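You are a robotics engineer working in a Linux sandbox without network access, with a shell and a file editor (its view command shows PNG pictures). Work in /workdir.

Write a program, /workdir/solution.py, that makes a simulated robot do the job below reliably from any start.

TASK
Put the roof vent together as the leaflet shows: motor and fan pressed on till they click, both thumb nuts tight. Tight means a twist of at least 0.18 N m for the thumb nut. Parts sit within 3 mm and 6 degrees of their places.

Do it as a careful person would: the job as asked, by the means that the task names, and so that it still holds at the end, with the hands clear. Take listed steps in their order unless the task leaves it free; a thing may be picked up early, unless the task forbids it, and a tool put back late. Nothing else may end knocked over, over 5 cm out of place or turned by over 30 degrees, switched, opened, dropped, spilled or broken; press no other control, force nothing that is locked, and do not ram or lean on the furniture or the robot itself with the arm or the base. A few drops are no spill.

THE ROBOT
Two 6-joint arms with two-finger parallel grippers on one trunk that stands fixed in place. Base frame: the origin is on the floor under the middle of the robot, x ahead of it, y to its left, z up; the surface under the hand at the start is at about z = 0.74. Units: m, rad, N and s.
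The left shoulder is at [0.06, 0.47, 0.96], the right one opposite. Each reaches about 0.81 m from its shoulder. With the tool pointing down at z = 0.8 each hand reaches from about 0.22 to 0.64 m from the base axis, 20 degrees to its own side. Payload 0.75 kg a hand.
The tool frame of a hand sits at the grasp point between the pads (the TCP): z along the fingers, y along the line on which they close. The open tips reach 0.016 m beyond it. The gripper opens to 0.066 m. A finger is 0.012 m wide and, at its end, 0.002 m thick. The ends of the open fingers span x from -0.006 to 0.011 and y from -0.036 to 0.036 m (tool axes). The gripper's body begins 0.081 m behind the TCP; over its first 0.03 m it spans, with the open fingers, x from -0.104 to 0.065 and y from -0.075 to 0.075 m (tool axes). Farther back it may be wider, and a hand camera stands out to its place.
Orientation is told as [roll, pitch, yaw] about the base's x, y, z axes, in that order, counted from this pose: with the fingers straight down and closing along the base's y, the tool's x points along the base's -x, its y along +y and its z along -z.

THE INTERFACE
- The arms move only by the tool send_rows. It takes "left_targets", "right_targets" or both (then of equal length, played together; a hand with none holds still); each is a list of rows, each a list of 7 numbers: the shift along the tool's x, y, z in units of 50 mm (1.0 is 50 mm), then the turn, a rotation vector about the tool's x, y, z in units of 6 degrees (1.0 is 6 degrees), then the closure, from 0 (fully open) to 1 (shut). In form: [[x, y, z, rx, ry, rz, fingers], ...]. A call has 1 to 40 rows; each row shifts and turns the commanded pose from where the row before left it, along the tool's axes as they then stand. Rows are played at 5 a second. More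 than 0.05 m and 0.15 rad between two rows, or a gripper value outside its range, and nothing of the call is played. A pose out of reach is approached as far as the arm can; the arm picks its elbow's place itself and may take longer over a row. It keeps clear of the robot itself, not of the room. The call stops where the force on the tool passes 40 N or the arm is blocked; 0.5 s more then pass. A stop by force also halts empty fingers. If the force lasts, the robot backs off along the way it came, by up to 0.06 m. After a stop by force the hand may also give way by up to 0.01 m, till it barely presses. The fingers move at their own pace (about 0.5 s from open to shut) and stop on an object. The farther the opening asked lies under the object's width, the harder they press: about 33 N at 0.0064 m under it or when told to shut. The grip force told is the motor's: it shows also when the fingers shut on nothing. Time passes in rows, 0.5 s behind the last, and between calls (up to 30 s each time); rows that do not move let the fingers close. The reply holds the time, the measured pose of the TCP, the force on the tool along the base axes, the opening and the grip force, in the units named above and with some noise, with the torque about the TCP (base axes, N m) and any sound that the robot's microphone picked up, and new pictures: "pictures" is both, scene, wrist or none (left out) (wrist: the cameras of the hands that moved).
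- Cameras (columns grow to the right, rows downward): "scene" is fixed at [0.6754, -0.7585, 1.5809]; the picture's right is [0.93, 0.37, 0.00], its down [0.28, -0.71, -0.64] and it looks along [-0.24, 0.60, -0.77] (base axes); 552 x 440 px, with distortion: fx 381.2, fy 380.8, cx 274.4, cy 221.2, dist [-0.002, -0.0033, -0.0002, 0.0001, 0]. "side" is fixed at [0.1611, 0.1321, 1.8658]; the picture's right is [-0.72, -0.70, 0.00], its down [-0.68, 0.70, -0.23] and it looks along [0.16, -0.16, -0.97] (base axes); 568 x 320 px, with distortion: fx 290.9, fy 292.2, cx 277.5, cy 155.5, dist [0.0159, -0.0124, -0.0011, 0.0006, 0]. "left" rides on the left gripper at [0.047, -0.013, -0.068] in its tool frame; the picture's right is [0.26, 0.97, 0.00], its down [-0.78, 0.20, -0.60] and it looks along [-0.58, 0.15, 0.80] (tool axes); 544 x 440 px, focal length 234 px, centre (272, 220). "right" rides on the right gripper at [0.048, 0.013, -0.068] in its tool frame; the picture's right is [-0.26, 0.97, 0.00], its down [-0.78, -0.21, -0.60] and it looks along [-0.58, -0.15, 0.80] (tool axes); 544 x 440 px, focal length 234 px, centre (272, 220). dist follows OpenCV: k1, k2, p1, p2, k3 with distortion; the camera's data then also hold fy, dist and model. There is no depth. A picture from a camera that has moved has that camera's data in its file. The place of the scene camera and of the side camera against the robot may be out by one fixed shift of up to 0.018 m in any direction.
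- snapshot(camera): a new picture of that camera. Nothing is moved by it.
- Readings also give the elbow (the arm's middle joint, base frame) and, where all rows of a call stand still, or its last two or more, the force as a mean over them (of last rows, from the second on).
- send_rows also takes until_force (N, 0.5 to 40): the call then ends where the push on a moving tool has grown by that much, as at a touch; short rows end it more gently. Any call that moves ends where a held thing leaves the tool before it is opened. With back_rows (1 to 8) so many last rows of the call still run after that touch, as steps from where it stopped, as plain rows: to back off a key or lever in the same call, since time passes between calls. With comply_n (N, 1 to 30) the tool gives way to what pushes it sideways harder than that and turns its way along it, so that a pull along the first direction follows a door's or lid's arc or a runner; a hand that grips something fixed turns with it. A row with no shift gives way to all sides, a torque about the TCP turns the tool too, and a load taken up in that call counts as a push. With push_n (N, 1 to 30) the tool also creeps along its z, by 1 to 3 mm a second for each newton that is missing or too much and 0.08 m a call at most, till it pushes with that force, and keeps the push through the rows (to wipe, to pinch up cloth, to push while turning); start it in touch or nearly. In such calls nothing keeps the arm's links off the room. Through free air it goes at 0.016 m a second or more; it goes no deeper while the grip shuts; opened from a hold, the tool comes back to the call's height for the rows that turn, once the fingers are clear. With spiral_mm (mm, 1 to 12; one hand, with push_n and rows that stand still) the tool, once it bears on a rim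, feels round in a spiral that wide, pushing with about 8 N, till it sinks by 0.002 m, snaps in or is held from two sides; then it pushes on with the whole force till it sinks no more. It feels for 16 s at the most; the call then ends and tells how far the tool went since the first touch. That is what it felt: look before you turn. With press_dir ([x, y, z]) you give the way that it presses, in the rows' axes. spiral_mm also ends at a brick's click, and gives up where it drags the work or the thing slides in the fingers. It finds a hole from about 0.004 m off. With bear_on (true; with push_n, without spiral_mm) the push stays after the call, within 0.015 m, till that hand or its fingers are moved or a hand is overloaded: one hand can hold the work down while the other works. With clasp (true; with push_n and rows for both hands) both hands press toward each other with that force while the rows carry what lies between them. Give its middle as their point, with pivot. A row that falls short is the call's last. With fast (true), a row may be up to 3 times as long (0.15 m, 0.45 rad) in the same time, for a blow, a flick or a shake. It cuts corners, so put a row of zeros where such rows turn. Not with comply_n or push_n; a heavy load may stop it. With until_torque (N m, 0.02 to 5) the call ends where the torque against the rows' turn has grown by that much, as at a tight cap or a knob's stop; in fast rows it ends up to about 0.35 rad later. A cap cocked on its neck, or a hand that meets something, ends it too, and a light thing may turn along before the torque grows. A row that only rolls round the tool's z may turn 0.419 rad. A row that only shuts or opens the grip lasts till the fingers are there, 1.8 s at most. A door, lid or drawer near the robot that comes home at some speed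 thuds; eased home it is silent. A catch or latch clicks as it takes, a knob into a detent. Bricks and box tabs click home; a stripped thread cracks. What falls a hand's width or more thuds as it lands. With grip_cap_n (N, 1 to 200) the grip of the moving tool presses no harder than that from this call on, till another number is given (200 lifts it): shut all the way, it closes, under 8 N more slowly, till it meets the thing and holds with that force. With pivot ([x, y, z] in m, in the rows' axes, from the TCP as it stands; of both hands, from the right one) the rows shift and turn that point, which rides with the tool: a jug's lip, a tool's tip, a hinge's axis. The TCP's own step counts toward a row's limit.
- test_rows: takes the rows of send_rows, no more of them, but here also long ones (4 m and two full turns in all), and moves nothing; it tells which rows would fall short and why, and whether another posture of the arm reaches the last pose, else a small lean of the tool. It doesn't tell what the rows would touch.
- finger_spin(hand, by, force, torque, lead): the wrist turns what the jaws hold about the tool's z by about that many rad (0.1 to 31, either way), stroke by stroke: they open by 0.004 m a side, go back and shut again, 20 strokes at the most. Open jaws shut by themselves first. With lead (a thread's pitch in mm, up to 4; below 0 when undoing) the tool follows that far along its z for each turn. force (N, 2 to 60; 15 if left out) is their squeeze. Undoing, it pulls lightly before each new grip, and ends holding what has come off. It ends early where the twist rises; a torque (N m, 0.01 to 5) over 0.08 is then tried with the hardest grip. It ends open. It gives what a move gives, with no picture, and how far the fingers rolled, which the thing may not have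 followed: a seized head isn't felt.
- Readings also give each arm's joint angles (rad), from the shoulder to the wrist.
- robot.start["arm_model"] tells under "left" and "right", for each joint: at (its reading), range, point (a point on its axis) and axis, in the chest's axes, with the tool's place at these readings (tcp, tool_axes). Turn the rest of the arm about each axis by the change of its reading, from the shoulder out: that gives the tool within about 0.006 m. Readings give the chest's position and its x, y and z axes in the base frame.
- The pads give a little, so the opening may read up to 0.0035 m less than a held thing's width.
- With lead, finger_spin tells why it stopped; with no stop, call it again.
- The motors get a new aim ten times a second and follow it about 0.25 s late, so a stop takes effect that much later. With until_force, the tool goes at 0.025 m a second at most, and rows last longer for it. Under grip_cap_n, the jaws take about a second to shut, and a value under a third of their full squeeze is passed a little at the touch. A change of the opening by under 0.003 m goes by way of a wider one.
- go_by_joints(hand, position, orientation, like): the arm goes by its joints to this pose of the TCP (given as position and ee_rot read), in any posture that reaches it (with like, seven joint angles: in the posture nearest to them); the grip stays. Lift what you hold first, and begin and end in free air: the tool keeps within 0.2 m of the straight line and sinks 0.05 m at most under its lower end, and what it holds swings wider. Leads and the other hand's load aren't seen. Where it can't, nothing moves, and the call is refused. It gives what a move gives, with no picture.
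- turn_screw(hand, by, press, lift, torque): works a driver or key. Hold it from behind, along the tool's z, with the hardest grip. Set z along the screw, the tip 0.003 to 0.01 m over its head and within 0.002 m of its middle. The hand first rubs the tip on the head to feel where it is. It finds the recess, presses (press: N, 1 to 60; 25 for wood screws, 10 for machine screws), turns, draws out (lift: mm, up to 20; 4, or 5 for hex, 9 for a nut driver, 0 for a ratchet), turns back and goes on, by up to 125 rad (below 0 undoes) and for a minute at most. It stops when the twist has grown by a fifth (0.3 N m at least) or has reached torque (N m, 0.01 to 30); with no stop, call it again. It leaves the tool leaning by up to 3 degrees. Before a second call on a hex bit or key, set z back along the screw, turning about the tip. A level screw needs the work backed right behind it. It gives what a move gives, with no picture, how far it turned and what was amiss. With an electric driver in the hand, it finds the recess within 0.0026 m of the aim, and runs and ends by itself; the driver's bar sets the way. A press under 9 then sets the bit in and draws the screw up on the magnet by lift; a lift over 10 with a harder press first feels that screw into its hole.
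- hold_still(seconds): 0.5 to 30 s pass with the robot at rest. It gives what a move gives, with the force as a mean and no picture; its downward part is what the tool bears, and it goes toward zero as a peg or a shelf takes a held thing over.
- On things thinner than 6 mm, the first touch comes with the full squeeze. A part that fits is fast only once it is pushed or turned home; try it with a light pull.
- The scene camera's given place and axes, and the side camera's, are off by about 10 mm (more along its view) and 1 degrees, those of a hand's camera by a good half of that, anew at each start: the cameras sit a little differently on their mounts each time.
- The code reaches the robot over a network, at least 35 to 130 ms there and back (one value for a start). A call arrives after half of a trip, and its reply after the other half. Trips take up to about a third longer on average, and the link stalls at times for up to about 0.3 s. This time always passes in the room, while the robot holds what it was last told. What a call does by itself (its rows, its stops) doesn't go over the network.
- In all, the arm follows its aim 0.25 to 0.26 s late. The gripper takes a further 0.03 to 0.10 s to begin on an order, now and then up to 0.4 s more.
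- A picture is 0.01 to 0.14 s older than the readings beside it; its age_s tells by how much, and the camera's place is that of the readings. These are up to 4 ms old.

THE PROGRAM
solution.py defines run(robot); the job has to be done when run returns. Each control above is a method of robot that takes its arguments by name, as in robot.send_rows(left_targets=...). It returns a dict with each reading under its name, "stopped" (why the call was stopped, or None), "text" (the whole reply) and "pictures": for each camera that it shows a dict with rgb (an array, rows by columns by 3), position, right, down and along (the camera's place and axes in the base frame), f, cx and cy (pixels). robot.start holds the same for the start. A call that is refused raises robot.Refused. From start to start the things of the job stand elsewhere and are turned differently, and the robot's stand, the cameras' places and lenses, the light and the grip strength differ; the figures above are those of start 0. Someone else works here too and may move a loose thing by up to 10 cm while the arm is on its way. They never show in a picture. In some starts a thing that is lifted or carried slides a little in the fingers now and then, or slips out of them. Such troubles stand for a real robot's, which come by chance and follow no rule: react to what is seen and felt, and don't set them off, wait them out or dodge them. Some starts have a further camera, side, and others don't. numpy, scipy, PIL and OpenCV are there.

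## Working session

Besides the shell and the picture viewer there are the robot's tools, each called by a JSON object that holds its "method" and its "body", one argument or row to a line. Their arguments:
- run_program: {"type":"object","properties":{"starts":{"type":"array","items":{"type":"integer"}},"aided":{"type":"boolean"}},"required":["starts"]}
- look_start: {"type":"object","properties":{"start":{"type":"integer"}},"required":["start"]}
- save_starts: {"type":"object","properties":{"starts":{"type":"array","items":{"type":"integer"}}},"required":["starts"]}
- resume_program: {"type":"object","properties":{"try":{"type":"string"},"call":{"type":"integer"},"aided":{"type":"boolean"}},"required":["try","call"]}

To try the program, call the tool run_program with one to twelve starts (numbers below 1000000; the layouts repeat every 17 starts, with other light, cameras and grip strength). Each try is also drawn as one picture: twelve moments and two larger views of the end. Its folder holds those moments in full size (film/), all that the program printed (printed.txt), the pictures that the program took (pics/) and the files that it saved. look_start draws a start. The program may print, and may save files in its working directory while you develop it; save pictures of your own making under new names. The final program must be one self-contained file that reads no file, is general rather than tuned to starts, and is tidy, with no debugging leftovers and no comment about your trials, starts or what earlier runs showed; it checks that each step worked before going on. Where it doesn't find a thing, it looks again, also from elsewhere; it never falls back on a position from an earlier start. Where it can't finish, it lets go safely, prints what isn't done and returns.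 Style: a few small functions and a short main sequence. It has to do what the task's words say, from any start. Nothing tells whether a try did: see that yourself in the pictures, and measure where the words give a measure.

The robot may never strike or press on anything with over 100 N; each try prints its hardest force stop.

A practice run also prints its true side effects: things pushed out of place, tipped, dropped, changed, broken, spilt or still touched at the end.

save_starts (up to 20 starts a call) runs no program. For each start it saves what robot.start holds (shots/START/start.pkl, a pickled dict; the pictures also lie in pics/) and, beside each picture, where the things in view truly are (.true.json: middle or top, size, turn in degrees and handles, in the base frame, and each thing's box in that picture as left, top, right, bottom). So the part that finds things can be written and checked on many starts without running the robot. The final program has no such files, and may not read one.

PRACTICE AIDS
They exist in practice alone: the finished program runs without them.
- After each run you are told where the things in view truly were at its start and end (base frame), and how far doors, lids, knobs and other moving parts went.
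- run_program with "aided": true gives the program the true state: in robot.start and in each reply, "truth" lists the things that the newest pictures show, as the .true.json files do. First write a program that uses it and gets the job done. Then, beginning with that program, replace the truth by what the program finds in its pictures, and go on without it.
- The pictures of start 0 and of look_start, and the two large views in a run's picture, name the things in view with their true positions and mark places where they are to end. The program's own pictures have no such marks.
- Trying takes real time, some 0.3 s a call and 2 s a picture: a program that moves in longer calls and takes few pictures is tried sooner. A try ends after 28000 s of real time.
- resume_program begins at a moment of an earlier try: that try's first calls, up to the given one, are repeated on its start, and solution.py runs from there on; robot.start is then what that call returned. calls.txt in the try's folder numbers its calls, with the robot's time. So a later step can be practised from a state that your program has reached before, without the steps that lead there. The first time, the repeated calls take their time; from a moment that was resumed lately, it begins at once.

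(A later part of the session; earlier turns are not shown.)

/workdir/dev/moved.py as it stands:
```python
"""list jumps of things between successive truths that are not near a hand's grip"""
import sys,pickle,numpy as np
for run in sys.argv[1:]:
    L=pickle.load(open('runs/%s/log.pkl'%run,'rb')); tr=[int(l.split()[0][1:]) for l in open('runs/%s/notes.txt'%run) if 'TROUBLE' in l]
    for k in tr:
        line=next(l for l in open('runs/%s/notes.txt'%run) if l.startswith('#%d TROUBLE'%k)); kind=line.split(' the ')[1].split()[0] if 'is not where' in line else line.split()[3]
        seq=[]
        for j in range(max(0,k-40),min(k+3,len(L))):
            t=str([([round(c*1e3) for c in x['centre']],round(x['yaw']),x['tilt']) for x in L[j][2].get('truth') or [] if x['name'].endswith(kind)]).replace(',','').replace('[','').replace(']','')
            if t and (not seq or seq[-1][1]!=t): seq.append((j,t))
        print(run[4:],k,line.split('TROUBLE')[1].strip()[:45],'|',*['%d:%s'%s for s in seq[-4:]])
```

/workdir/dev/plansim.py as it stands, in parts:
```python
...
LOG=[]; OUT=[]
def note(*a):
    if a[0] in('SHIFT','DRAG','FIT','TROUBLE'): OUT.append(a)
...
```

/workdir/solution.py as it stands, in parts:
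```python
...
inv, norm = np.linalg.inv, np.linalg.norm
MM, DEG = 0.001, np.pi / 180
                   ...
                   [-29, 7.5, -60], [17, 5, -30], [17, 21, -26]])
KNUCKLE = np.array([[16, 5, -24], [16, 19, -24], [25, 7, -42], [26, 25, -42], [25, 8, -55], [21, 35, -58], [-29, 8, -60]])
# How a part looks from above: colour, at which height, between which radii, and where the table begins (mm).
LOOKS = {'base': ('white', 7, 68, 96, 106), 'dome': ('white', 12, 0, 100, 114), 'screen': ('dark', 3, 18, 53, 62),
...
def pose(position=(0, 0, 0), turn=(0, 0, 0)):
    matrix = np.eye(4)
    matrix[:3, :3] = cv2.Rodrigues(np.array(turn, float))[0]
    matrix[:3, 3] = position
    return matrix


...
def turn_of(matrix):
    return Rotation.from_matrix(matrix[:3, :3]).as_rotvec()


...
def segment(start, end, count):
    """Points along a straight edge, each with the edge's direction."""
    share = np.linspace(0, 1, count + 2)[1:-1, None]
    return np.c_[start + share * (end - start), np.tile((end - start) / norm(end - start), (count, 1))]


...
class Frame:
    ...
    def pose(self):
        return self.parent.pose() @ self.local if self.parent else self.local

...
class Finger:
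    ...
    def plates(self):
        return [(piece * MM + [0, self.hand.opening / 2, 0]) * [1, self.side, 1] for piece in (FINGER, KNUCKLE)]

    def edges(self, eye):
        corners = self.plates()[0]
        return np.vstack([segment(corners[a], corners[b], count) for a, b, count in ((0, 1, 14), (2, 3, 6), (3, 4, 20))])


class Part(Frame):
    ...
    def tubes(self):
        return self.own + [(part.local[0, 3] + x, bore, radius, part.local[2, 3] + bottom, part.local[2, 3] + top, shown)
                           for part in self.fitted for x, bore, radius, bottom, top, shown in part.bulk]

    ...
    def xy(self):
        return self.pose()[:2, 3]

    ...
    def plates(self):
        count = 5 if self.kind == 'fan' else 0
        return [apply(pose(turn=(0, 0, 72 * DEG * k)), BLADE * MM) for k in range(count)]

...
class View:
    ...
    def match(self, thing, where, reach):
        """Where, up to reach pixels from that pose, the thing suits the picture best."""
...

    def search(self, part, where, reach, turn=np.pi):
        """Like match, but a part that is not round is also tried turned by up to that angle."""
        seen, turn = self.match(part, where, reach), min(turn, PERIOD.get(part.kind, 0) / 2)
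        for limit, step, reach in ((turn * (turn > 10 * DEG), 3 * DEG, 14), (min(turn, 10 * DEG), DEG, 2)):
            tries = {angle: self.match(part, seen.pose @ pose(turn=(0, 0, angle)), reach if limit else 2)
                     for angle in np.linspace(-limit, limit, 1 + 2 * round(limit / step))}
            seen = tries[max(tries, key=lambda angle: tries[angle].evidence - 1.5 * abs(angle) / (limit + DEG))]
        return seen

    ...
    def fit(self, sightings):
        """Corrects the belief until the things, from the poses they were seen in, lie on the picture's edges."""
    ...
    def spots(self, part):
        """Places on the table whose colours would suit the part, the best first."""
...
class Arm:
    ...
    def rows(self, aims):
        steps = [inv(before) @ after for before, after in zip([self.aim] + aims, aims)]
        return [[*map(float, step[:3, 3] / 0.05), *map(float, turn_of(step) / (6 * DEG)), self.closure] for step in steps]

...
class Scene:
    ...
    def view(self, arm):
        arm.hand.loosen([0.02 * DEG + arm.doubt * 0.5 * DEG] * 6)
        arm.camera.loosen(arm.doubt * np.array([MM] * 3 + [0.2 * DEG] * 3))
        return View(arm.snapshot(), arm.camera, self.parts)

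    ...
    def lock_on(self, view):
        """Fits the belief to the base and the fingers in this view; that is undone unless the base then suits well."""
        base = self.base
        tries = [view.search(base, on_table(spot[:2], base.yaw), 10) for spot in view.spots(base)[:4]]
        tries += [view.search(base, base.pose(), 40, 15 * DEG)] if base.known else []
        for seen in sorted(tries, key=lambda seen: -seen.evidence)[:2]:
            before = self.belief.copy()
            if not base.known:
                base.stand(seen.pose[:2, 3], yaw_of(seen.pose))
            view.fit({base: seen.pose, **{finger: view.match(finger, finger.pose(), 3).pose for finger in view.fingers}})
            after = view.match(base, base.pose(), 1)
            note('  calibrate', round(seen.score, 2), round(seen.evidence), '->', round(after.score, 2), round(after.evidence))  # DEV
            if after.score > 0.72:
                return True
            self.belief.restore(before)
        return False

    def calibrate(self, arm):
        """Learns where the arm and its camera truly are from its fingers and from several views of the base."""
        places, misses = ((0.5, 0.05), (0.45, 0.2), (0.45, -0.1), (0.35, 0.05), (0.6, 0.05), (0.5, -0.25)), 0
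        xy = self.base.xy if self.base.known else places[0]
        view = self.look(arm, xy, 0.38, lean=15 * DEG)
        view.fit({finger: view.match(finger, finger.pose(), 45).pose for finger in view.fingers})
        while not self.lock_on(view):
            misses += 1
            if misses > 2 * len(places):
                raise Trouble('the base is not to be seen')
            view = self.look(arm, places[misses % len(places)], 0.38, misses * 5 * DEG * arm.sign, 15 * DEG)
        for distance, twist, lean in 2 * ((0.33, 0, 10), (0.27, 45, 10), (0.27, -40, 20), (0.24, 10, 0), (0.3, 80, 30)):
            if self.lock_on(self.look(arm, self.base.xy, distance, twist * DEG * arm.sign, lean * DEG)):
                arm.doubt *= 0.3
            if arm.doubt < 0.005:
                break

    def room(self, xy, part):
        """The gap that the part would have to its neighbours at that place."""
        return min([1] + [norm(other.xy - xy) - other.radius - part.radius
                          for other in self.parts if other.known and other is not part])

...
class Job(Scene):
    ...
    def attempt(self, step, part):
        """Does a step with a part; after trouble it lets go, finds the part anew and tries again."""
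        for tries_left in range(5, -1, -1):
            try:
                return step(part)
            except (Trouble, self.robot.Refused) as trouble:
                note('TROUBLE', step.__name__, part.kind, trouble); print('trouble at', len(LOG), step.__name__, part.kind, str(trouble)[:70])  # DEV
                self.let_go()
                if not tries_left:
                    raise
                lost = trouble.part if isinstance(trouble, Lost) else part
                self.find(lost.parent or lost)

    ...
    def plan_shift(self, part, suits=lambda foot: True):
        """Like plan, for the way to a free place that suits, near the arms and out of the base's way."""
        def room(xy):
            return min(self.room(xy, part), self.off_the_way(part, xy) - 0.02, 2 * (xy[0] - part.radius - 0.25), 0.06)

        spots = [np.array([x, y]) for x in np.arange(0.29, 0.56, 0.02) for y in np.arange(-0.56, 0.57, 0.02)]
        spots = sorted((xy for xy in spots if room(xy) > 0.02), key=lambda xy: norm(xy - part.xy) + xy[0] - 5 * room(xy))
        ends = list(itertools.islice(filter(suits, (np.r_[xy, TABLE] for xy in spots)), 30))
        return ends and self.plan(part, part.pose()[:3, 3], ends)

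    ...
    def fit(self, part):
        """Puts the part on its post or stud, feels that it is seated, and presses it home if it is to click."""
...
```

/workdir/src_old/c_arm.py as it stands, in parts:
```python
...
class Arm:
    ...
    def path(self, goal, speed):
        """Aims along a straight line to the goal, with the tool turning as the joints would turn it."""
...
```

{"method": "run_program", "body": {
  "starts": [123,124,125,128,129,134,135,119,122,127,133],
  "aided": true
}}

```text
start 123: the program ran to its end; ended at 1839 s after 1583 calls; force stops 0; side effects: none; picture: runs/035_start123/film.png
truly, at the start (base frame, m): vent base middle [0.522, 0.021, 0.794], turned -100.0 degrees; fly screen middle [0.602, 0.275, 0.749], turned -89.0 degrees; vent dome middle [0.681, -0.276, 0.765], turned 119.0 degrees; spacer middle [0.296, 0.023, 0.76], turned 12.0 degrees; spacer middle [0.333, -0.314, 0.76], turned 131.0 degrees; fan motor middle [0.406, 0.358, 0.76], turned 27.0 degrees; fan middle [0.596, 0.424, 0.753], turned 104.0 degrees; thumb nut middle [0.371, -0.027, 0.747], turned -44.0 degrees; thumb nut middle [0.341, -0.211, 0.747], turned 66.0 degrees
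truly, at the end (base frame, m): vent base middle [0.36, -0.008, 0.794], turned -93.0 degrees; fly screen middle [0.36, -0.008, 0.758], turned -69.0 degrees; vent dome middle [0.361, -0.007, 0.845], turned 86.0 degrees; spacer middle [0.365, 0.073, 0.81], turned -13.0 degrees; spacer middle [0.354, -0.09, 0.81], turned 179.0 degrees; fan middle [0.361, -0.007, 0.81], turned 47.0 degrees; thumb nut middle [0.365, 0.074, 0.842], turned -120.0 degrees; thumb nut middle [0.355, -0.09, 0.842], turned 79.0 degrees
The vent is put together.

start 124: the program ran to its end; ended at 1912 s after 1560 calls; force stops 0; side effects: none; picture: runs/035_start124/film.png
truly, at the start (base frame, m): vent base middle [0.519, -0.019, 0.794], turned -165.0 degrees; fly screen middle [0.438, 0.193, 0.749], turned -88.0 degrees; vent dome middle [0.457, -0.359, 0.765], turned 1.0 degrees; spacer middle [0.296, 0.159, 0.76], turned 115.0 degrees; spacer middle [0.287, -0.288, 0.76], turned -175.0 degrees; fan motor middle [0.337, 0.033, 0.76], turned 142.0 degrees; fan middle [0.384, 0.355, 0.753], turned 59.0 degrees; thumb nut middle [0.356, -0.093, 0.747], turned -136.0 degrees; thumb nut middle [0.315, -0.147, 0.747], turned -150.0 degrees
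truly, at the end (base frame, m): vent base middle [0.309, 0.023, 0.794], turned -127.0 degrees; fly screen middle [0.31, 0.023, 0.758], turned -33.0 degrees; vent dome middle [0.31, 0.023, 0.845], turned 53.0 degrees; spacer middle [0.359, 0.089, 0.81], turned 127.0 degrees; spacer middle [0.26, -0.043, 0.81], turned -153.0 degrees; fan motor middle [0.309, 0.023, 0.788], turned 136.0 degrees; fan middle [0.311, 0.023, 0.81], turned 16.0 degrees; thumb nut middle [0.26, -0.043, 0.842], turned 159.0 degrees; thumb nut middle [0.358, 0.088, 0.842], turned -151.0 degrees
trouble at 438 fit screen the screen is not where it was
The vent is put together.

start 125: the program ran to its end; ended at 1725 s after 1359 calls; force stops 0; side effects: none; picture: runs/035_start125/film.png
truly, at the start (base frame, m): vent base middle [0.475, 0.1, 0.794], turned -90.0 degrees; fly screen middle [0.489, 0.329, 0.749], turned -62.0 degrees; vent dome middle [0.484, -0.282, 0.765], turned -175.0 degrees; spacer middle [0.541, -0.047, 0.76], turned 18.0 degrees; spacer middle [0.584, -0.063, 0.76], turned -126.0 degrees; fan motor middle [0.287, 0.388, 0.76], turned 124.0 degrees; fan middle [0.486, 0.519, 0.753], turned 36.0 degrees; thumb nut middle [0.298, 0.067, 0.747], turned -110.0 degrees; thumb nut middle [0.347, 0.082, 0.747], turned -179.0 degrees
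truly, at the end (base frame, m): vent base middle [0.351, 0.002, 0.794], turned -86.0 degrees; fly screen middle [0.351, 0.001, 0.758], turned 180.0 degrees; vent dome middle [0.351, 0.002, 0.845], turned -86.0 degrees; spacer middle [0.346, 0.083, 0.81], turned 66.0 degrees; spacer middle [0.357, -0.08, 0.81], turned -116.0 degrees; fan motor middle [0.351, 0.002, 0.788], turned 112.0 degrees; fan middle [0.353, 0.001, 0.81], turned -32.0 degrees; thumb nut middle [0.357, -0.08, 0.842], turned -159.0 degrees; thumb nut middle [0.346, 0.083, 0.842], turned 87.0 degrees
The vent is put together.

start 128: the program ran to its end; ended at 1674 s after 1373 calls; force stops 0; side effects: none; picture: runs/035_start128/film.png
truly, at the start (base frame, m): vent base middle [0.471, 0.001, 0.794], turned -115.0 degrees; fly screen middle [0.557, 0.252, 0.749], turned 93.0 degrees; vent dome middle [0.556, -0.353, 0.765], turned -29.0 degrees; spacer middle [0.435, -0.17, 0.76], turned -90.0 degrees; spacer middle [0.308, -0.049, 0.76], turned -176.0 degrees; fan motor middle [0.284, 0.007, 0.76], turned 159.0 degrees; fan middle [0.4, 0.253, 0.753], turned 20.0 degrees; thumb nut middle [0.33, -0.312, 0.747], turned -55.0 degrees; thumb nut middle [0.364, -0.251, 0.747], turned -175.0 degrees
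truly, at the end (base frame, m): vent base middle [0.373, 0.009, 0.794], turned -94.0 degrees; fly screen middle [0.374, 0.009, 0.758], turned 96.0 degrees; vent dome middle [0.374, 0.009, 0.845], turned 85.0 degrees; spacer middle [0.38, 0.09, 0.81], turned -76.0 degrees; spacer middle [0.367, -0.073, 0.81], turned -165.0 degrees; fan motor middle [0.373, 0.009, 0.788], turned -128.0 degrees; fan middle [0.375, 0.009, 0.81], turned -12.0 degrees; thumb nut middle [0.367, -0.073, 0.842], turned -54.0 degrees; thumb nut middle [0.379, 0.091, 0.842], turned -140.0 degrees
The vent is put together.

start 129: the program ran to its end; ended at 1834 s after 1431 calls; force stops 0; side effects: none; picture: runs/035_start129/film.png
truly, at the start (base frame, m): vent base middle [0.442, -0.016, 0.794], turned 174.0 degrees; fly screen middle [0.617, 0.282, 0.749], turned -94.0 degrees; vent dome middle [0.392, -0.39, 0.765], turned 11.0 degrees; spacer middle [0.418, -0.228, 0.76], turned 50.0 degrees; spacer middle [0.275, 0.052, 0.76], turned 173.0 degrees; fan motor middle [0.446, 0.19, 0.76], turned 143.0 degrees; fan middle [0.351, 0.32, 0.753], turned -138.0 degrees; thumb nut middle [0.328, -0.228, 0.747], turned -179.0 degrees; thumb nut middle [0.283, -0.15, 0.747], turned -28.0 degrees
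truly, at the end (base frame, m): vent base middle [0.374, 0.015, 0.794], turned 112.0 degrees; fly screen middle [0.375, 0.015, 0.758], turned -52.0 degrees; vent dome middle [0.375, 0.014, 0.845], turned 112.0 degrees; spacer middle [0.405, -0.061, 0.81], turned 114.0 degrees; spacer middle [0.344, 0.091, 0.81], turned 139.0 degrees; fan motor middle [0.374, 0.015, 0.788], turned 67.0 degrees; fan middle [0.372, 0.015, 0.81], turned -177.0 degrees; thumb nut middle [0.405, -0.061, 0.842], turned -166.0 degrees; thumb nut middle [0.343, 0.091, 0.842], turned -24.0 degrees
The vent is put together.

start 134: the program ran to its end; ended at 1645 s after 1256 calls; force stops 0; side effects: none; picture: runs/035_start134/film.png
truly, at the start (base frame, m): vent base middle [0.438, -0.012, 0.794], turned 79.0 degrees; fly screen middle [0.564, 0.31, 0.749], turned 163.0 degrees; vent dome middle [0.465, -0.31, 0.765], turned -177.0 degrees; spacer middle [0.437, 0.141, 0.76], turned -160.0 degrees; spacer middle [0.286, -0.067, 0.76], turned -109.0 degrees; fan motor middle [0.376, 0.18, 0.76], turned 35.0 degrees; fan middle [0.326, 0.343, 0.753], turned -165.0 degrees; thumb nut middle [0.274, -0.13, 0.747], turned -147.0 degrees; thumb nut middle [0.315, -0.347, 0.747], turned 131.0 degrees
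truly, at the end (base frame, m): vent base middle [0.382, 0.015, 0.794], turned 91.0 degrees; fly screen middle [0.382, 0.014, 0.758], turned 73.0 degrees; vent dome middle [0.382, 0.016, 0.845], turned -90.0 degrees; spacer middle [0.381, 0.097, 0.81], turned -177.0 degrees; spacer middle [0.382, -0.067, 0.81], turned -97.0 degrees; fan motor middle [0.382, 0.015, 0.788], turned -14.0 degrees; fan middle [0.38, 0.016, 0.81], turned 157.0 degrees; thumb nut middle [0.381, 0.097, 0.842], turned 167.0 degrees; thumb nut middle [0.383, -0.067, 0.842], turned 150.0 degrees
trouble at 712 fit nut the nut is not where it was
The vent is put together.

start 135: the program ran to its end; ended at 1810 s after 1482 calls; force stops 0; side effects: none; picture: runs/035_start135/film.png
truly, at the start (base frame, m): vent base middle [0.518, -0.03, 0.794], turned -94.0 degrees; fly screen middle [0.52, 0.2, 0.749], turned -46.0 degrees; vent dome middle [0.661, -0.312, 0.765], turned 154.0 degrees; spacer middle [0.365, -0.032, 0.76], turned -107.0 degrees; spacer middle [0.346, -0.229, 0.76], turned -173.0 degrees; fan motor middle [0.322, 0.015, 0.76], turned 174.0 degrees; fan middle [0.552, 0.426, 0.753], turned -154.0 degrees; thumb nut middle [0.366, -0.122, 0.747], turned 157.0 degrees; thumb nut middle [0.401, -0.182, 0.747], turned -79.0 degrees
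truly, at the end (base frame, m): vent base middle [0.376, 0.013, 0.794], turned -88.0 degrees; fly screen middle [0.376, 0.013, 0.758], turned -121.0 degrees; vent dome middle [0.376, 0.014, 0.845], turned -88.0 degrees; spacer middle [0.379, -0.068, 0.81], turned -85.0 degrees; spacer middle [0.372, 0.095, 0.81], turned -125.0 degrees; fan motor middle [0.376, 0.013, 0.788], turned 145.0 degrees; fan middle [0.374, 0.014, 0.81], turned 150.0 degrees; thumb nut middle [0.372, 0.095, 0.842], turned -116.0 degrees; thumb nut middle [0.379, -0.069, 0.842], turned -64.0 degrees
The vent is put together.

start 119: the program ran to its end; ended at 1831 s after 1405 calls; force stops 0; side effects: none; picture: runs/035_start119/film.png
truly, at the start (base frame, m): vent base middle [0.505, 0.007, 0.794], turned -100.0 degrees; fly screen middle [0.498, 0.261, 0.749], turned 87.0 degrees; vent dome middle [0.492, -0.404, 0.765], turned -122.0 degrees; spacer middle [0.354, -0.146, 0.76], turned -21.0 degrees; spacer middle [0.302, -0.414, 0.76], turned -37.0 degrees; fan motor middle [0.372, 0.171, 0.76], turned -45.0 degrees; fan middle [0.343, 0.301, 0.753], turned 92.0 degrees; thumb nut middle [0.313, 0.023, 0.747], turned -31.0 degrees; thumb nut middle [0.299, -0.16, 0.747], turned 30.0 degrees
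truly, at the end (base frame, m): vent base middle [0.342, 0.006, 0.794], turned -95.0 degrees; fly screen middle [0.343, 0.007, 0.758], turned 129.0 degrees; vent dome middle [0.342, 0.006, 0.845], turned -95.0 degrees; spacer middle [0.35, 0.088, 0.81], turned -5.0 degrees; spacer middle [0.336, -0.076, 0.81], turned 17.0 degrees; fan motor middle [0.342, 0.006, 0.788], turned 13.0 degrees; fan middle [0.343, 0.008, 0.81], turned 63.0 degrees; thumb nut middle [0.349, 0.088, 0.842], turned -128.0 degrees; thumb nut middle [0.335, -0.075, 0.842], turned 48.0 degrees
The vent is put together.

start 122: the program ran to its end; ended at 1639 s after 1344 calls; force stops 0; side effects: none; picture: runs/035_start122/film.png
truly, at the start (base frame, m): vent base middle [0.452, -0.05, 0.794], turned -89.0 degrees; fly screen middle [0.529, 0.163, 0.749], turned -9.0 degrees; vent dome middle [0.526, -0.394, 0.765], turned -170.0 degrees; spacer middle [0.319, -0.26, 0.76], turned -171.0 degrees; spacer middle [0.301, 0.022, 0.76], turned 159.0 degrees; fan motor middle [0.342, 0.152, 0.76], turned 167.0 degrees; fan middle [0.357, 0.299, 0.753], turned -111.0 degrees; thumb nut middle [0.298, -0.128, 0.747], turned -164.0 degrees; thumb nut middle [0.55, -0.198, 0.747], turned -124.0 degrees
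truly, at the end (base frame, m): vent base middle [0.367, 0.016, 0.794], turned -90.0 degrees; fly screen middle [0.367, 0.015, 0.758], turned -49.0 degrees; vent dome middle [0.369, 0.015, 0.845], turned -90.0 degrees; spacer middle [0.367, -0.067, 0.81], turned -132.0 degrees; spacer middle [0.368, 0.097, 0.81], turned 140.0 degrees; fan motor middle [0.367, 0.016, 0.788], turned -161.0 degrees; fan middle [0.366, 0.015, 0.81], turned -142.0 degrees; thumb nut middle [0.368, 0.098, 0.842], turned -143.0 degrees; thumb nut middle [0.367, -0.066, 0.842], turned -117.0 degrees
The vent is put together.

start 127: the program ran to its end; ended at 2083 s after 1701 calls; force stops 0; side effects: none; picture: runs/035_start127/film.png
truly, at the start (base frame, m): vent base middle [0.549, -0.025, 0.794], turned 174.0 degrees; fly screen middle [0.599, 0.168, 0.749], turned -102.0 degrees; vent dome middle [0.495, -0.469, 0.765], turned -79.0 degrees; spacer middle [0.318, 0.081, 0.76], turned -71.0 degrees; spacer middle [0.297, 0.138, 0.76], turned 93.0 degrees; fan motor middle [0.372, 0.13, 0.76], turned 157.0 degrees; fan middle [0.418, 0.247, 0.753], turned 30.0 degrees; thumb nut middle [0.428, -0.177, 0.747], turned 36.0 degrees; thumb nut middle [0.44, -0.3, 0.747], turned 62.0 degrees
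truly, at the end (base frame, m): vent base middle [0.319, -0.024, 0.794], turned 116.0 degrees; fly screen middle [0.319, -0.025, 0.758], turned -49.0 degrees; vent dome middle [0.32, -0.025, 0.845], turned -64.0 degrees; spacer middle [0.283, 0.05, 0.81], turned -100.0 degrees; spacer middle [0.355, -0.097, 0.81], turned 64.0 degrees; fan middle [0.321, -0.024, 0.81], turned -3.0 degrees; thumb nut middle [0.283, 0.049, 0.842], turned 84.0 degrees; thumb nut middle [0.355, -0.098, 0.842], turned 100.0 degrees
trouble at 259 shift nut stopped in row 1 (right hand): the held thing left the tool; the comma
The vent is put together.

start 133: the program ran to its end; ended at 1912 s after 1529 calls; force stops 0; side effects: none; picture: runs/035_start133/film.png
truly, at the start (base frame, m): vent base middle [0.474, 0.048, 0.794], turned -93.0 degrees; fly screen middle [0.484, 0.297, 0.749], turned -110.0 degrees; vent dome middle [0.465, -0.242, 0.765], turned -80.0 degrees; spacer middle [0.405, 0.196, 0.76], turned -86.0 degrees; spacer middle [0.316, -0.26, 0.76], turned 153.0 degrees; fan motor middle [0.291, -0.101, 0.76], turned 55.0 degrees; fan middle [0.361, 0.457, 0.753], turned 22.0 degrees; thumb nut middle [0.225, 0.1, 0.747], turned 134.0 degrees; thumb nut middle [0.333, -0.01, 0.747], turned 80.0 degrees
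truly, at the end (base frame, m): vent base middle [0.332, -0.019, 0.794], turned -80.0 degrees; fly screen middle [0.332, -0.02, 0.758], turned -96.0 degrees; vent dome middle [0.332, -0.021, 0.845], turned -81.0 degrees; spacer middle [0.345, -0.101, 0.81], turned -156.0 degrees; fan motor middle [0.332, -0.019, 0.788], turned -10.0 degrees; fan middle [0.333, -0.021, 0.81], turned -43.0 degrees; thumb nut middle [0.345, -0.1, 0.842], turned 105.0 degrees; thumb nut middle [0.318, 0.061, 0.842], turned 62.0 degrees
trouble at 115 shift nut the nut is not where it was
The vent is put together.
```

```bash
cd /workdir; for r in runs/035_*; do r=$(basename $r); echo "$r $(grep stroke runs/$r/notes.txt | awk '$3>0.1{printf "%s(%s) ",$3,$5}') | depth $(grep ' depth' runs/$r/notes.txt | awk '{printf "%s/%s ",$3,$5}') | wig $(grep -c wiggle runs/$r/notes.txt) | $(grep -o 'snap\|crack\|pop\|thud' runs/$r/notes.txt | sort | uniq -c | tr -s ' \n' ' ')"; done; python3 dev/moved.py 035_start124 035_start134 035_start127 035_start133; grep -h "heard" runs/035_*/notes.txt | sed 's/^#[0-9]* //' | sed 's/[0-9.]\+/N/g' | cut -c1-110 | sort | uniq -c | sort -rn | head
```

```text
035_start119 0.36(94.9) 0.37(94.9) 0.29(94.9) 0.28(94.9)  | depth 23.5/26 6.7/8 8.5/11 58.7/59 58.0/59 17.1/17 8.8/8 7.5/8  | wig 0 |  2 snap 
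035_start122 0.31(94.9) 0.33(94.9) 0.29(94.9) 0.27(94.9)  | depth 23.7/26 7.2/8 9.5/11 57.6/59 57.6/59 16.7/17 8.2/8 7.9/8  | wig 0 |  2 snap 
035_start123 0.27(94.9) 0.28(94.9) 0.3(94.8) 0.34(94.7)  | depth 23.6/26 7.1/8 9.0/11 58.3/59 57.9/59 17.0/17 8.2/8 7.2/8  | wig 2 |  2 snap 
035_start124 0.3(94.9) 0.29(94.8) 0.32(94.9) 0.33(94.9)  | depth 23.6/26 6.9/8 9.3/11 58.7/59 58.3/59 16.4/17 9.3/8 8.0/8  | wig 1 |  2 snap 
035_start125 0.36(94.9) 0.28(94.8) 0.33(94.9) 0.3(94.9)  | depth 23.5/26 6.9/8 9.1/11 58.5/59 58.6/59 15.0/17 8.1/8 8.6/8  | wig 0 |  2 snap 
035_start127 0.33(94.9) 0.3(94.9) 0.28(94.9) 0.29(94.9)  | depth 23.8/26 6.8/8 9.3/11 58.1/59 58.2/59 17.4/17 0.4/8 8.6/8 8.6/8  | wig 7 |  2 snap 1 thud 
035_start128 0.27(94.9) 0.29(94.9) 0.3(94.9) 0.29(94.9)  | depth 23.6/26 6.8/8 9.6/11 58.1/59 59.1/59 17.3/17 9.1/8 9.1/8  | wig 0 |  2 snap 
035_start129 0.29(94.9) 0.29(94.9) 0.28(94.9) 0.31(94.9)  | depth 23.6/26 5.9/8 8.7/11 57.6/59 58.0/59 16.9/17 8.4/8 8.3/8  | wig 0 |  2 snap 
035_start133 0.27(94.9) 0.31(94.9) 0.29(94.9) 0.29(94.9)  | depth 23.4/26 6.4/8 8.9/11 58.0/59 57.9/59 16.6/17 8.6/8 8.0/8  | wig 2 |  2 snap 
035_start134 0.28(94.9) 0.3(94.9) 0.27(94.9) 0.37(94.9)  | depth 23.3/26 6.2/8 9.4/11 57.8/59 58.1/59 17.2/17 9.4/8 8.0/8  | wig 1 |  3 snap 
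035_start135 0.3(94.9) 0.29(94.9) 0.28(94.9) 0.27(94.9)  | depth 24.0/26 7.1/8 9.1/11 58.5/59 57.9/59 16.7/17 8.9/8 8.2/8  | wig 5 |  2 snap 
start124 437 fit screen the screen is not where it was | 397:(516 217 749 -82 0) 436:(473 195 749 -82 0) 437:(439 178 749 -82 0)
start134 711 fit nut the nut is not where it was | 682:(374 93 848 -160 0) (315 -347 747 131 0) 683:(373 93 848 -160 0) (315 -347 747 131 0) 706:(373 93 848 -160 0) (313 -353 748 131 0) 707:(373 93 848 -160 0) (286 -424 747 134 0)
start127 258 shift nut stopped in row 1 (right hand): the  | 254:(424 -181 774 36 2) (440 -300 747 62 0) 255:(418 -186 870 36 4) (440 -300 747 62 0) 256:(306 -202 880 30 1) (440 -300 747 62 0) 257:(305 -201 747 -5 0) (440 -300 747 62 0)
start133 114 shift nut the nut is not where it was | 74:(225 100 747 134 0) (333 -10 747 80 0) 113:(227 94 748 134 0) (333 -10 747 80 0) 114:(249 37 747 133 0) (333 -10 747 80 0)
     22 send_rows heard: snap
      1 send_rows heard: thud
```

```bash
cd /workdir; cat > fin.sh <<'E'
#!/bin/bash
# the final program: no harness, no DEV lines
cd /workdir; cat src/a_model.py src/b_view.py src/c_arm.py src/d_job.py | sed -E "/# DEV$/d" > solution.py; python3 -m py_compile solution.py
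E
chmod +x fin.sh; ./fin.sh; wc solution.py; awk 'length>120{print FILENAME": "FNR": "length}' solution.py; python3 -m pyflakes solution.py 2>&1 | head; grep -n "note(\|shot(\|save(\|truth\|open(" solution.py; sed -n '/def attempt/,/def let_go/p' solution.py; python3 dev/calls.py 035_start127 250 266 nut | cut -c1-200; grep -n "#25[0-9] \|#26[0-9] " runs/035_start127/notes.txt | cut -c1-250
```

```text
 1155  7469 58590 solution.py
solution.py: 35: 122
solution.py: 236: 121
solution.py: 250: 121
solution.py: 544: 122
solution.py: 718: 121
solution.py: 956: 121
python3.13: No module named pyflakes
490:        self.note(robot.start)
497:    def note(self, reply):
508:    def snapshot(self):
558:            self.note(self.robot.send_rows(**{self.side + '_targets': self.rows(batch)}, **options))
622:            self.note(self.robot.go_by_joints(hand=self.side, position=aim[:3, 3].tolist(), orientation=turn,
675:        return View(arm.snapshot(), arm.camera, self.parts)
    def attempt(self, step, part):
        """Does a step with a part; after trouble it lets go, finds the part anew and tries again."""
        for tries_left in range(5, -1, -1):
            try:
                return step(part)
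            except (Trouble, self.robot.Refused) as trouble:
                self.let_go()
                if not tries_left:
                    raise
                lost = trouble.part if isinstance(trouble, Lost) else part
                self.find(lost.parent or lost)

    def let_go(self):
250 r 1 [-1.6 -0.9 -5.1] [ 0. -1.  0.] 1.0 | [ 427.5 -178.3  763.9] [0.9 1.4] j6 -8 w 27.0 [-0.5, 0.4, -3.0] [([426 -178 750] 36) ([440 -300 747] 62)]
251 r 1 [-1.6 -0.9 -5.1] [ 0. -1.  0.] 1.0 | [ 430.9 -176.9  770. ] [0.7 0.4] j6 -8 w 27.0 [2.4, 1.8, -2.8] [([430 -176 756] 36) ([440 -300 747] 62)]
252 r 1 [ 0.5  0.1 -5. ] [-0. -0.  0.] 1.0 | [ 432.2 -175.6  776.9] [ 0.7 -0.2] j6 -8 w 27.0 [3.2, 3.8, -2.7] [([431 -175 763] 36) ([440 -300 747] 62)]
253 r 1 [ 1.8  0.1 -5. ] [-0.  0.  0.] 1.0 | [ 431.3 -176.6  782.1] [ 0.6 -0.2] j6 -8 w 27.0 [4.5, 2.9, -2.8] [([430 -175 768] 36) ([440 -300 747] 62)]
254 r 1 [ 7.6  3.8 -5.9] [-0.  2. -0.] 1.0 | [ 425.7 -181.7  787.7] [0.8 1.8] j6 -8 w 27.9 [3.5, 3.3, -1.6] [([424 -181 774] 36) ([440 -300 747] 62)]
255 r 5 [  7.5   1.9 -98.2] [-0.  2. -0.] 1.0 | [ 419.8 -185.8  883.7] [1.3 4.3] j6 -8 w 27.0 [-0.5, 1.6, -2.0] [([418 -186 870] 36) ([440 -300 747] 62)]
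256 r 5 [99.1 66.4  3.4] [ 0. -2.  6.] 1.0 | [ 307.3 -202.9  893.4] [0.4 1.8] j6 7 w 27.0 [3.2, 3.2, -0.6] [([306 -202 880] 30) ([440 -300 747] 62)]
257 r 4 [-0.3 -1.3 83.3] [ 0. -0.  0.] 1.0 | [ 308.2 -202.3  817.4] [0.4 0.6] j6 7 w 0.0 [0.3, 0.0, 1.9] [([305 -201 747] -5) ([440 -300 747] 62)]
258 r 1 [-0.  0.  0.] [-0.  0. -0.] 1.0 | [ 307.8 -202.4  816.7] [0.4 0.6] j6 7 w 0.0 [-1.5, -0.2, 0.3] [([305 -201 747] -5) ([440 -300 747] 62)]
259 r 2 [-0.  0.  0.] [-0. -0.  0.] 0.8 | [ 307.7 -202.3  816.7] [0.5 0.6] j6 7 w 12.9 [-0.6, -0.4, 0.3] [([305 -201 747] -5) ([440 -300 747] 62)]
260 r 1 [ 0.1  0.  -5. ] [-0. -0. -0.] 0.8 | [ 306.  -204.4  816.9] [0.4 1.4] j6 7 w 12.9 [0.8, 0.5, -2.0] [([305 -201 747] -5) ([440 -300 747] 62)]
261 r 1 [-1.6  0.4 -5. ] [-0. -0. -0.] 0.8 | [ 306.2 -204.6  820.6] [0.3 1.5] j6 7 w 12.9 [0.6, 1.1, -2.3] [([305 -201 747] -5) ([440 -300 747] 62)]
262 r 1 [-1.6  0.6 -5. ] [-0. -0.  0.] 0.8 | [ 307.6 -202.2  825.5] [0.5 0.9] j6 7 w 12.9 [1.0, 1.7, -2.2] [([305 -201 747] -5) ([440 -300 747] 62)]
263 r 1 [ 0.1  0.  -5. ] [-0. -0.  0.] 0.8 | [ 307.9 -202.   830.2] [0.6 0.6] j6 7 w 12.9 [0.9, 0.2, -3.2] [([305 -201 747] -5) ([440 -300 747] 62)]
264 r 1 [ 0.3  0.  -5. ] [-0. -0. -0.] 0.8 | [ 306.8 -203.   834.8] [0.6 0.7] j6 7 w 12.9 [0.5, 0.5, -2.2] [([305 -201 747] -5) ([440 -300 747] 62)]
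265 r 3 [  2.8   0.  -42.6] [ 0.  1. -0.] 0.8 | [ 305.2 -205.   877.3] [0.4 1.4] j6 7 w 12.9 [0.6, 0.5, -1.8] [([305 -201 747] -5) ([440 -300 747] 62)]
157:#254   held [ 2.3  0.2 21.2] [-0.  -0.1]
158:#257 send_rows heard: thud
159:#258 send_rows stopped in row 1 (right hand): the held thing left the tool; the commanded pose is now the measured one
160:#258 TROUBLE shift nut stopped in row 1 (right hand): the held thing left the tool; the commanded pose is now the measured one
161:#269   found nut 0.94 [ 0.307 -0.201] -6
```

View /workdir/runs/035_start127/film.png

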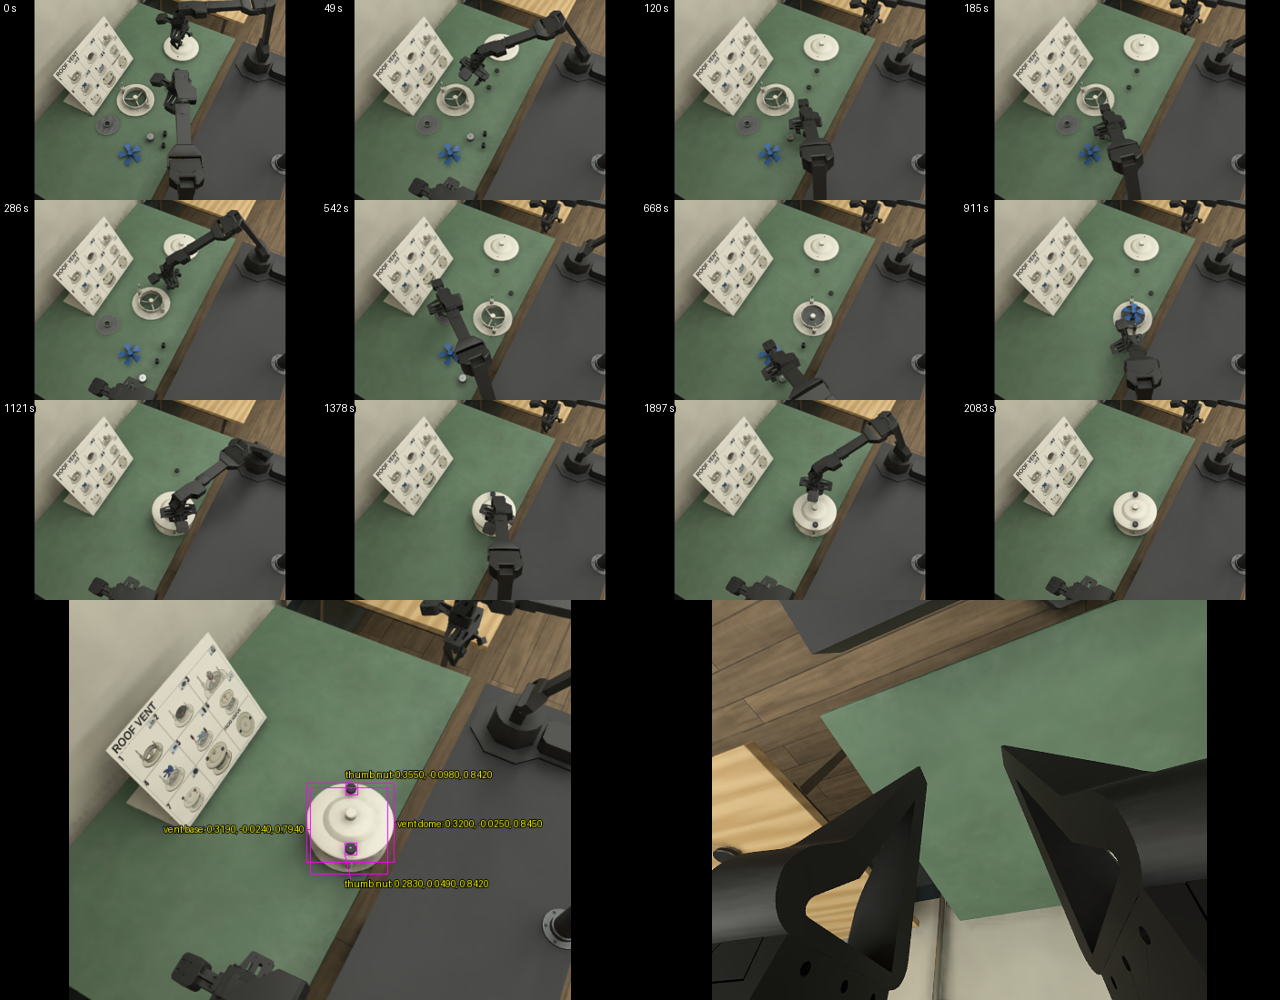

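```bash
cd /workdir; for n in 35 236 250 544 718 956; do sed -n ${n}p solution.py; done; cat > /tmp/e.py <<'E'
import sys; sys.path.insert(0,'dev'); from ed import *
rep(A,"""KNUCKLE = np.array([[16, 5, -24], [16, 19, -24], [25, 7, -42], [26, 25, -42], [25, 8, -55], [21, 35, -58], [-29, 8, -60]])""",
"""KNUCKLE = np.array([[16, 5, -24], [16, 19, -24], [25, 7, -42], [26, 25, -42], [25, 8, -55], [21, 35, -58],
                    [-29, 8, -60]])""")
rep(A,"""        corners = self.plates()[0]
        return np.vstack([segment(corners[a], corners[b], count) for a, b, count in ((0, 1, 14), (2, 3, 6), (3, 4, 20))])""",
"""        corner = self.plates()[0]
        return np.vstack([segment(corner[a], corner[b], count) for a, b, count in ((0, 1, 14), (2, 3, 6), (3, 4, 20))])""")
rep(A,"""        return self.own + [(part.local[0, 3] + x, bore, radius, part.local[2, 3] + bottom, part.local[2, 3] + top, shown)
                           for part in self.fitted for x, bore, radius, bottom, top, shown in part.bulk]""",
"""        return self.own + [(x + dx, bore, radius, bottom + dz, top + dz, shown)
                           for part in self.fitted for dx, _, dz in [part.local[:3, 3]]
                           for x, bore, radius, bottom, top, shown in part.bulk]""")
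rep(C,"""        return [[*map(float, step[:3, 3] / 0.05), *map(float, turn_of(step) / (6 * DEG)), self.closure] for step in steps]""",
"""        return [np.r_[step[:3, 3] / 0.05, turn_of(step) / (6 * DEG), self.closure].tolist() for step in steps]""")
rep(D,"""            view.fit({base: seen.pose, **{finger: view.match(finger, finger.pose(), 3).pose for finger in view.fingers}})
            after = view.match(base, base.pose(), 1)
            note('  calibrate', round(seen.score, 2), round(seen.evidence), '->', round(after.score, 2), round(after.evidence))  # DEV
            if after.score > 0.72:""","""            view.fit({base: seen.pose, **view.find_fingers(3)})
            note('  calibrate', round(seen.score, 2), round(seen.evidence), '->', round(view.match(base, base.pose(), 1).score, 2))  # DEV
            if view.match(base, base.pose(), 1).score > 0.72:""")
rep(D,"view.fit({finger: view.match(finger, finger.pose(), 45).pose for finger in view.fingers})","view.fit(view.find_fingers(45))")
rep(B,"""    def search(self, part""",'''    def find_fingers(self, reach):
        return {finger: self.match(finger, finger.pose(), reach).pose for finger in self.fingers}

    def search(self, part''')
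rep(D,"""        spots = sorted((xy for xy in spots if room(xy) > 0.02), key=lambda xy: norm(xy - part.xy) + xy[0] - 5 * room(xy))
""","""        spots = [xy for xy in spots if room(xy) > 0.02]
        spots.sort(key=lambda xy: norm(xy - part.xy) + xy[0] - 5 * room(xy))
""")
rep(D,"""; print('trouble at', len(LOG), step.__name__, part.kind, str(trouble)[:70])  # DEV
""","""  # DEV
                print('Trouble with the %s: %s' % (part.kind, trouble))
""")
E
python3 /tmp/e.py; ./fin.sh; awk 'length>120{print FILENAME": "FNR": "length}' solution.py; python3 dev/plansim.py 2>&1 | tail -3 | cut -c1-200; rm -rf src_036; cp -r src src_036
```

```text
KNUCKLE = np.array([[16, 5, -24], [16, 19, -24], [25, 7, -42], [26, 25, -42], [25, 8, -55], [21, 35, -58], [-29, 8, -60]])
        return np.vstack([segment(corners[a], corners[b], count) for a, b, count in ((0, 1, 14), (2, 3, 6), (3, 4, 20))])
        return self.own + [(part.local[0, 3] + x, bore, radius, part.local[2, 3] + bottom, part.local[2, 3] + top, shown)
        return [[*map(float, step[:3, 3] / 0.05), *map(float, turn_of(step) / (6 * DEG)), self.closure] for step in steps]
            view.fit({base: seen.pose, **{finger: view.match(finger, finger.pose(), 3).pose for finger in view.fingers}})
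        spots = sorted((xy for xy in spots if room(xy) > 0.02), key=lambda xy: norm(xy - part.xy) + xy[0] - 5 * room(xy))
14 S:nut>29,18l8 S:mot>29,-18r0 S:nut>29,26l0 Dl0 Dr4 @[0.37 0.01]-93 scL0 moR0 faL0 spR0 spL0 doR8 nuL20 nuL0 T0.89 T0.88 2s
15 S:spa>29,-22r0 Dl0 @[0.38 0.  ]111 scL0 moL0 faL0 spR0 spL0 doR8 nuR20 nuR0 T0.87 T0.94 1s
16 S:mot>31,20l0 S:nut>29,-18r0 S:spa>29,-28r0 Dl16 Dr4 Dl0 @[0.37 0.  ]-72 scL0 moL0 faL0 spR20 spR0 doR16 nuR20 nuR0 T0.86 T0.92 1s
```

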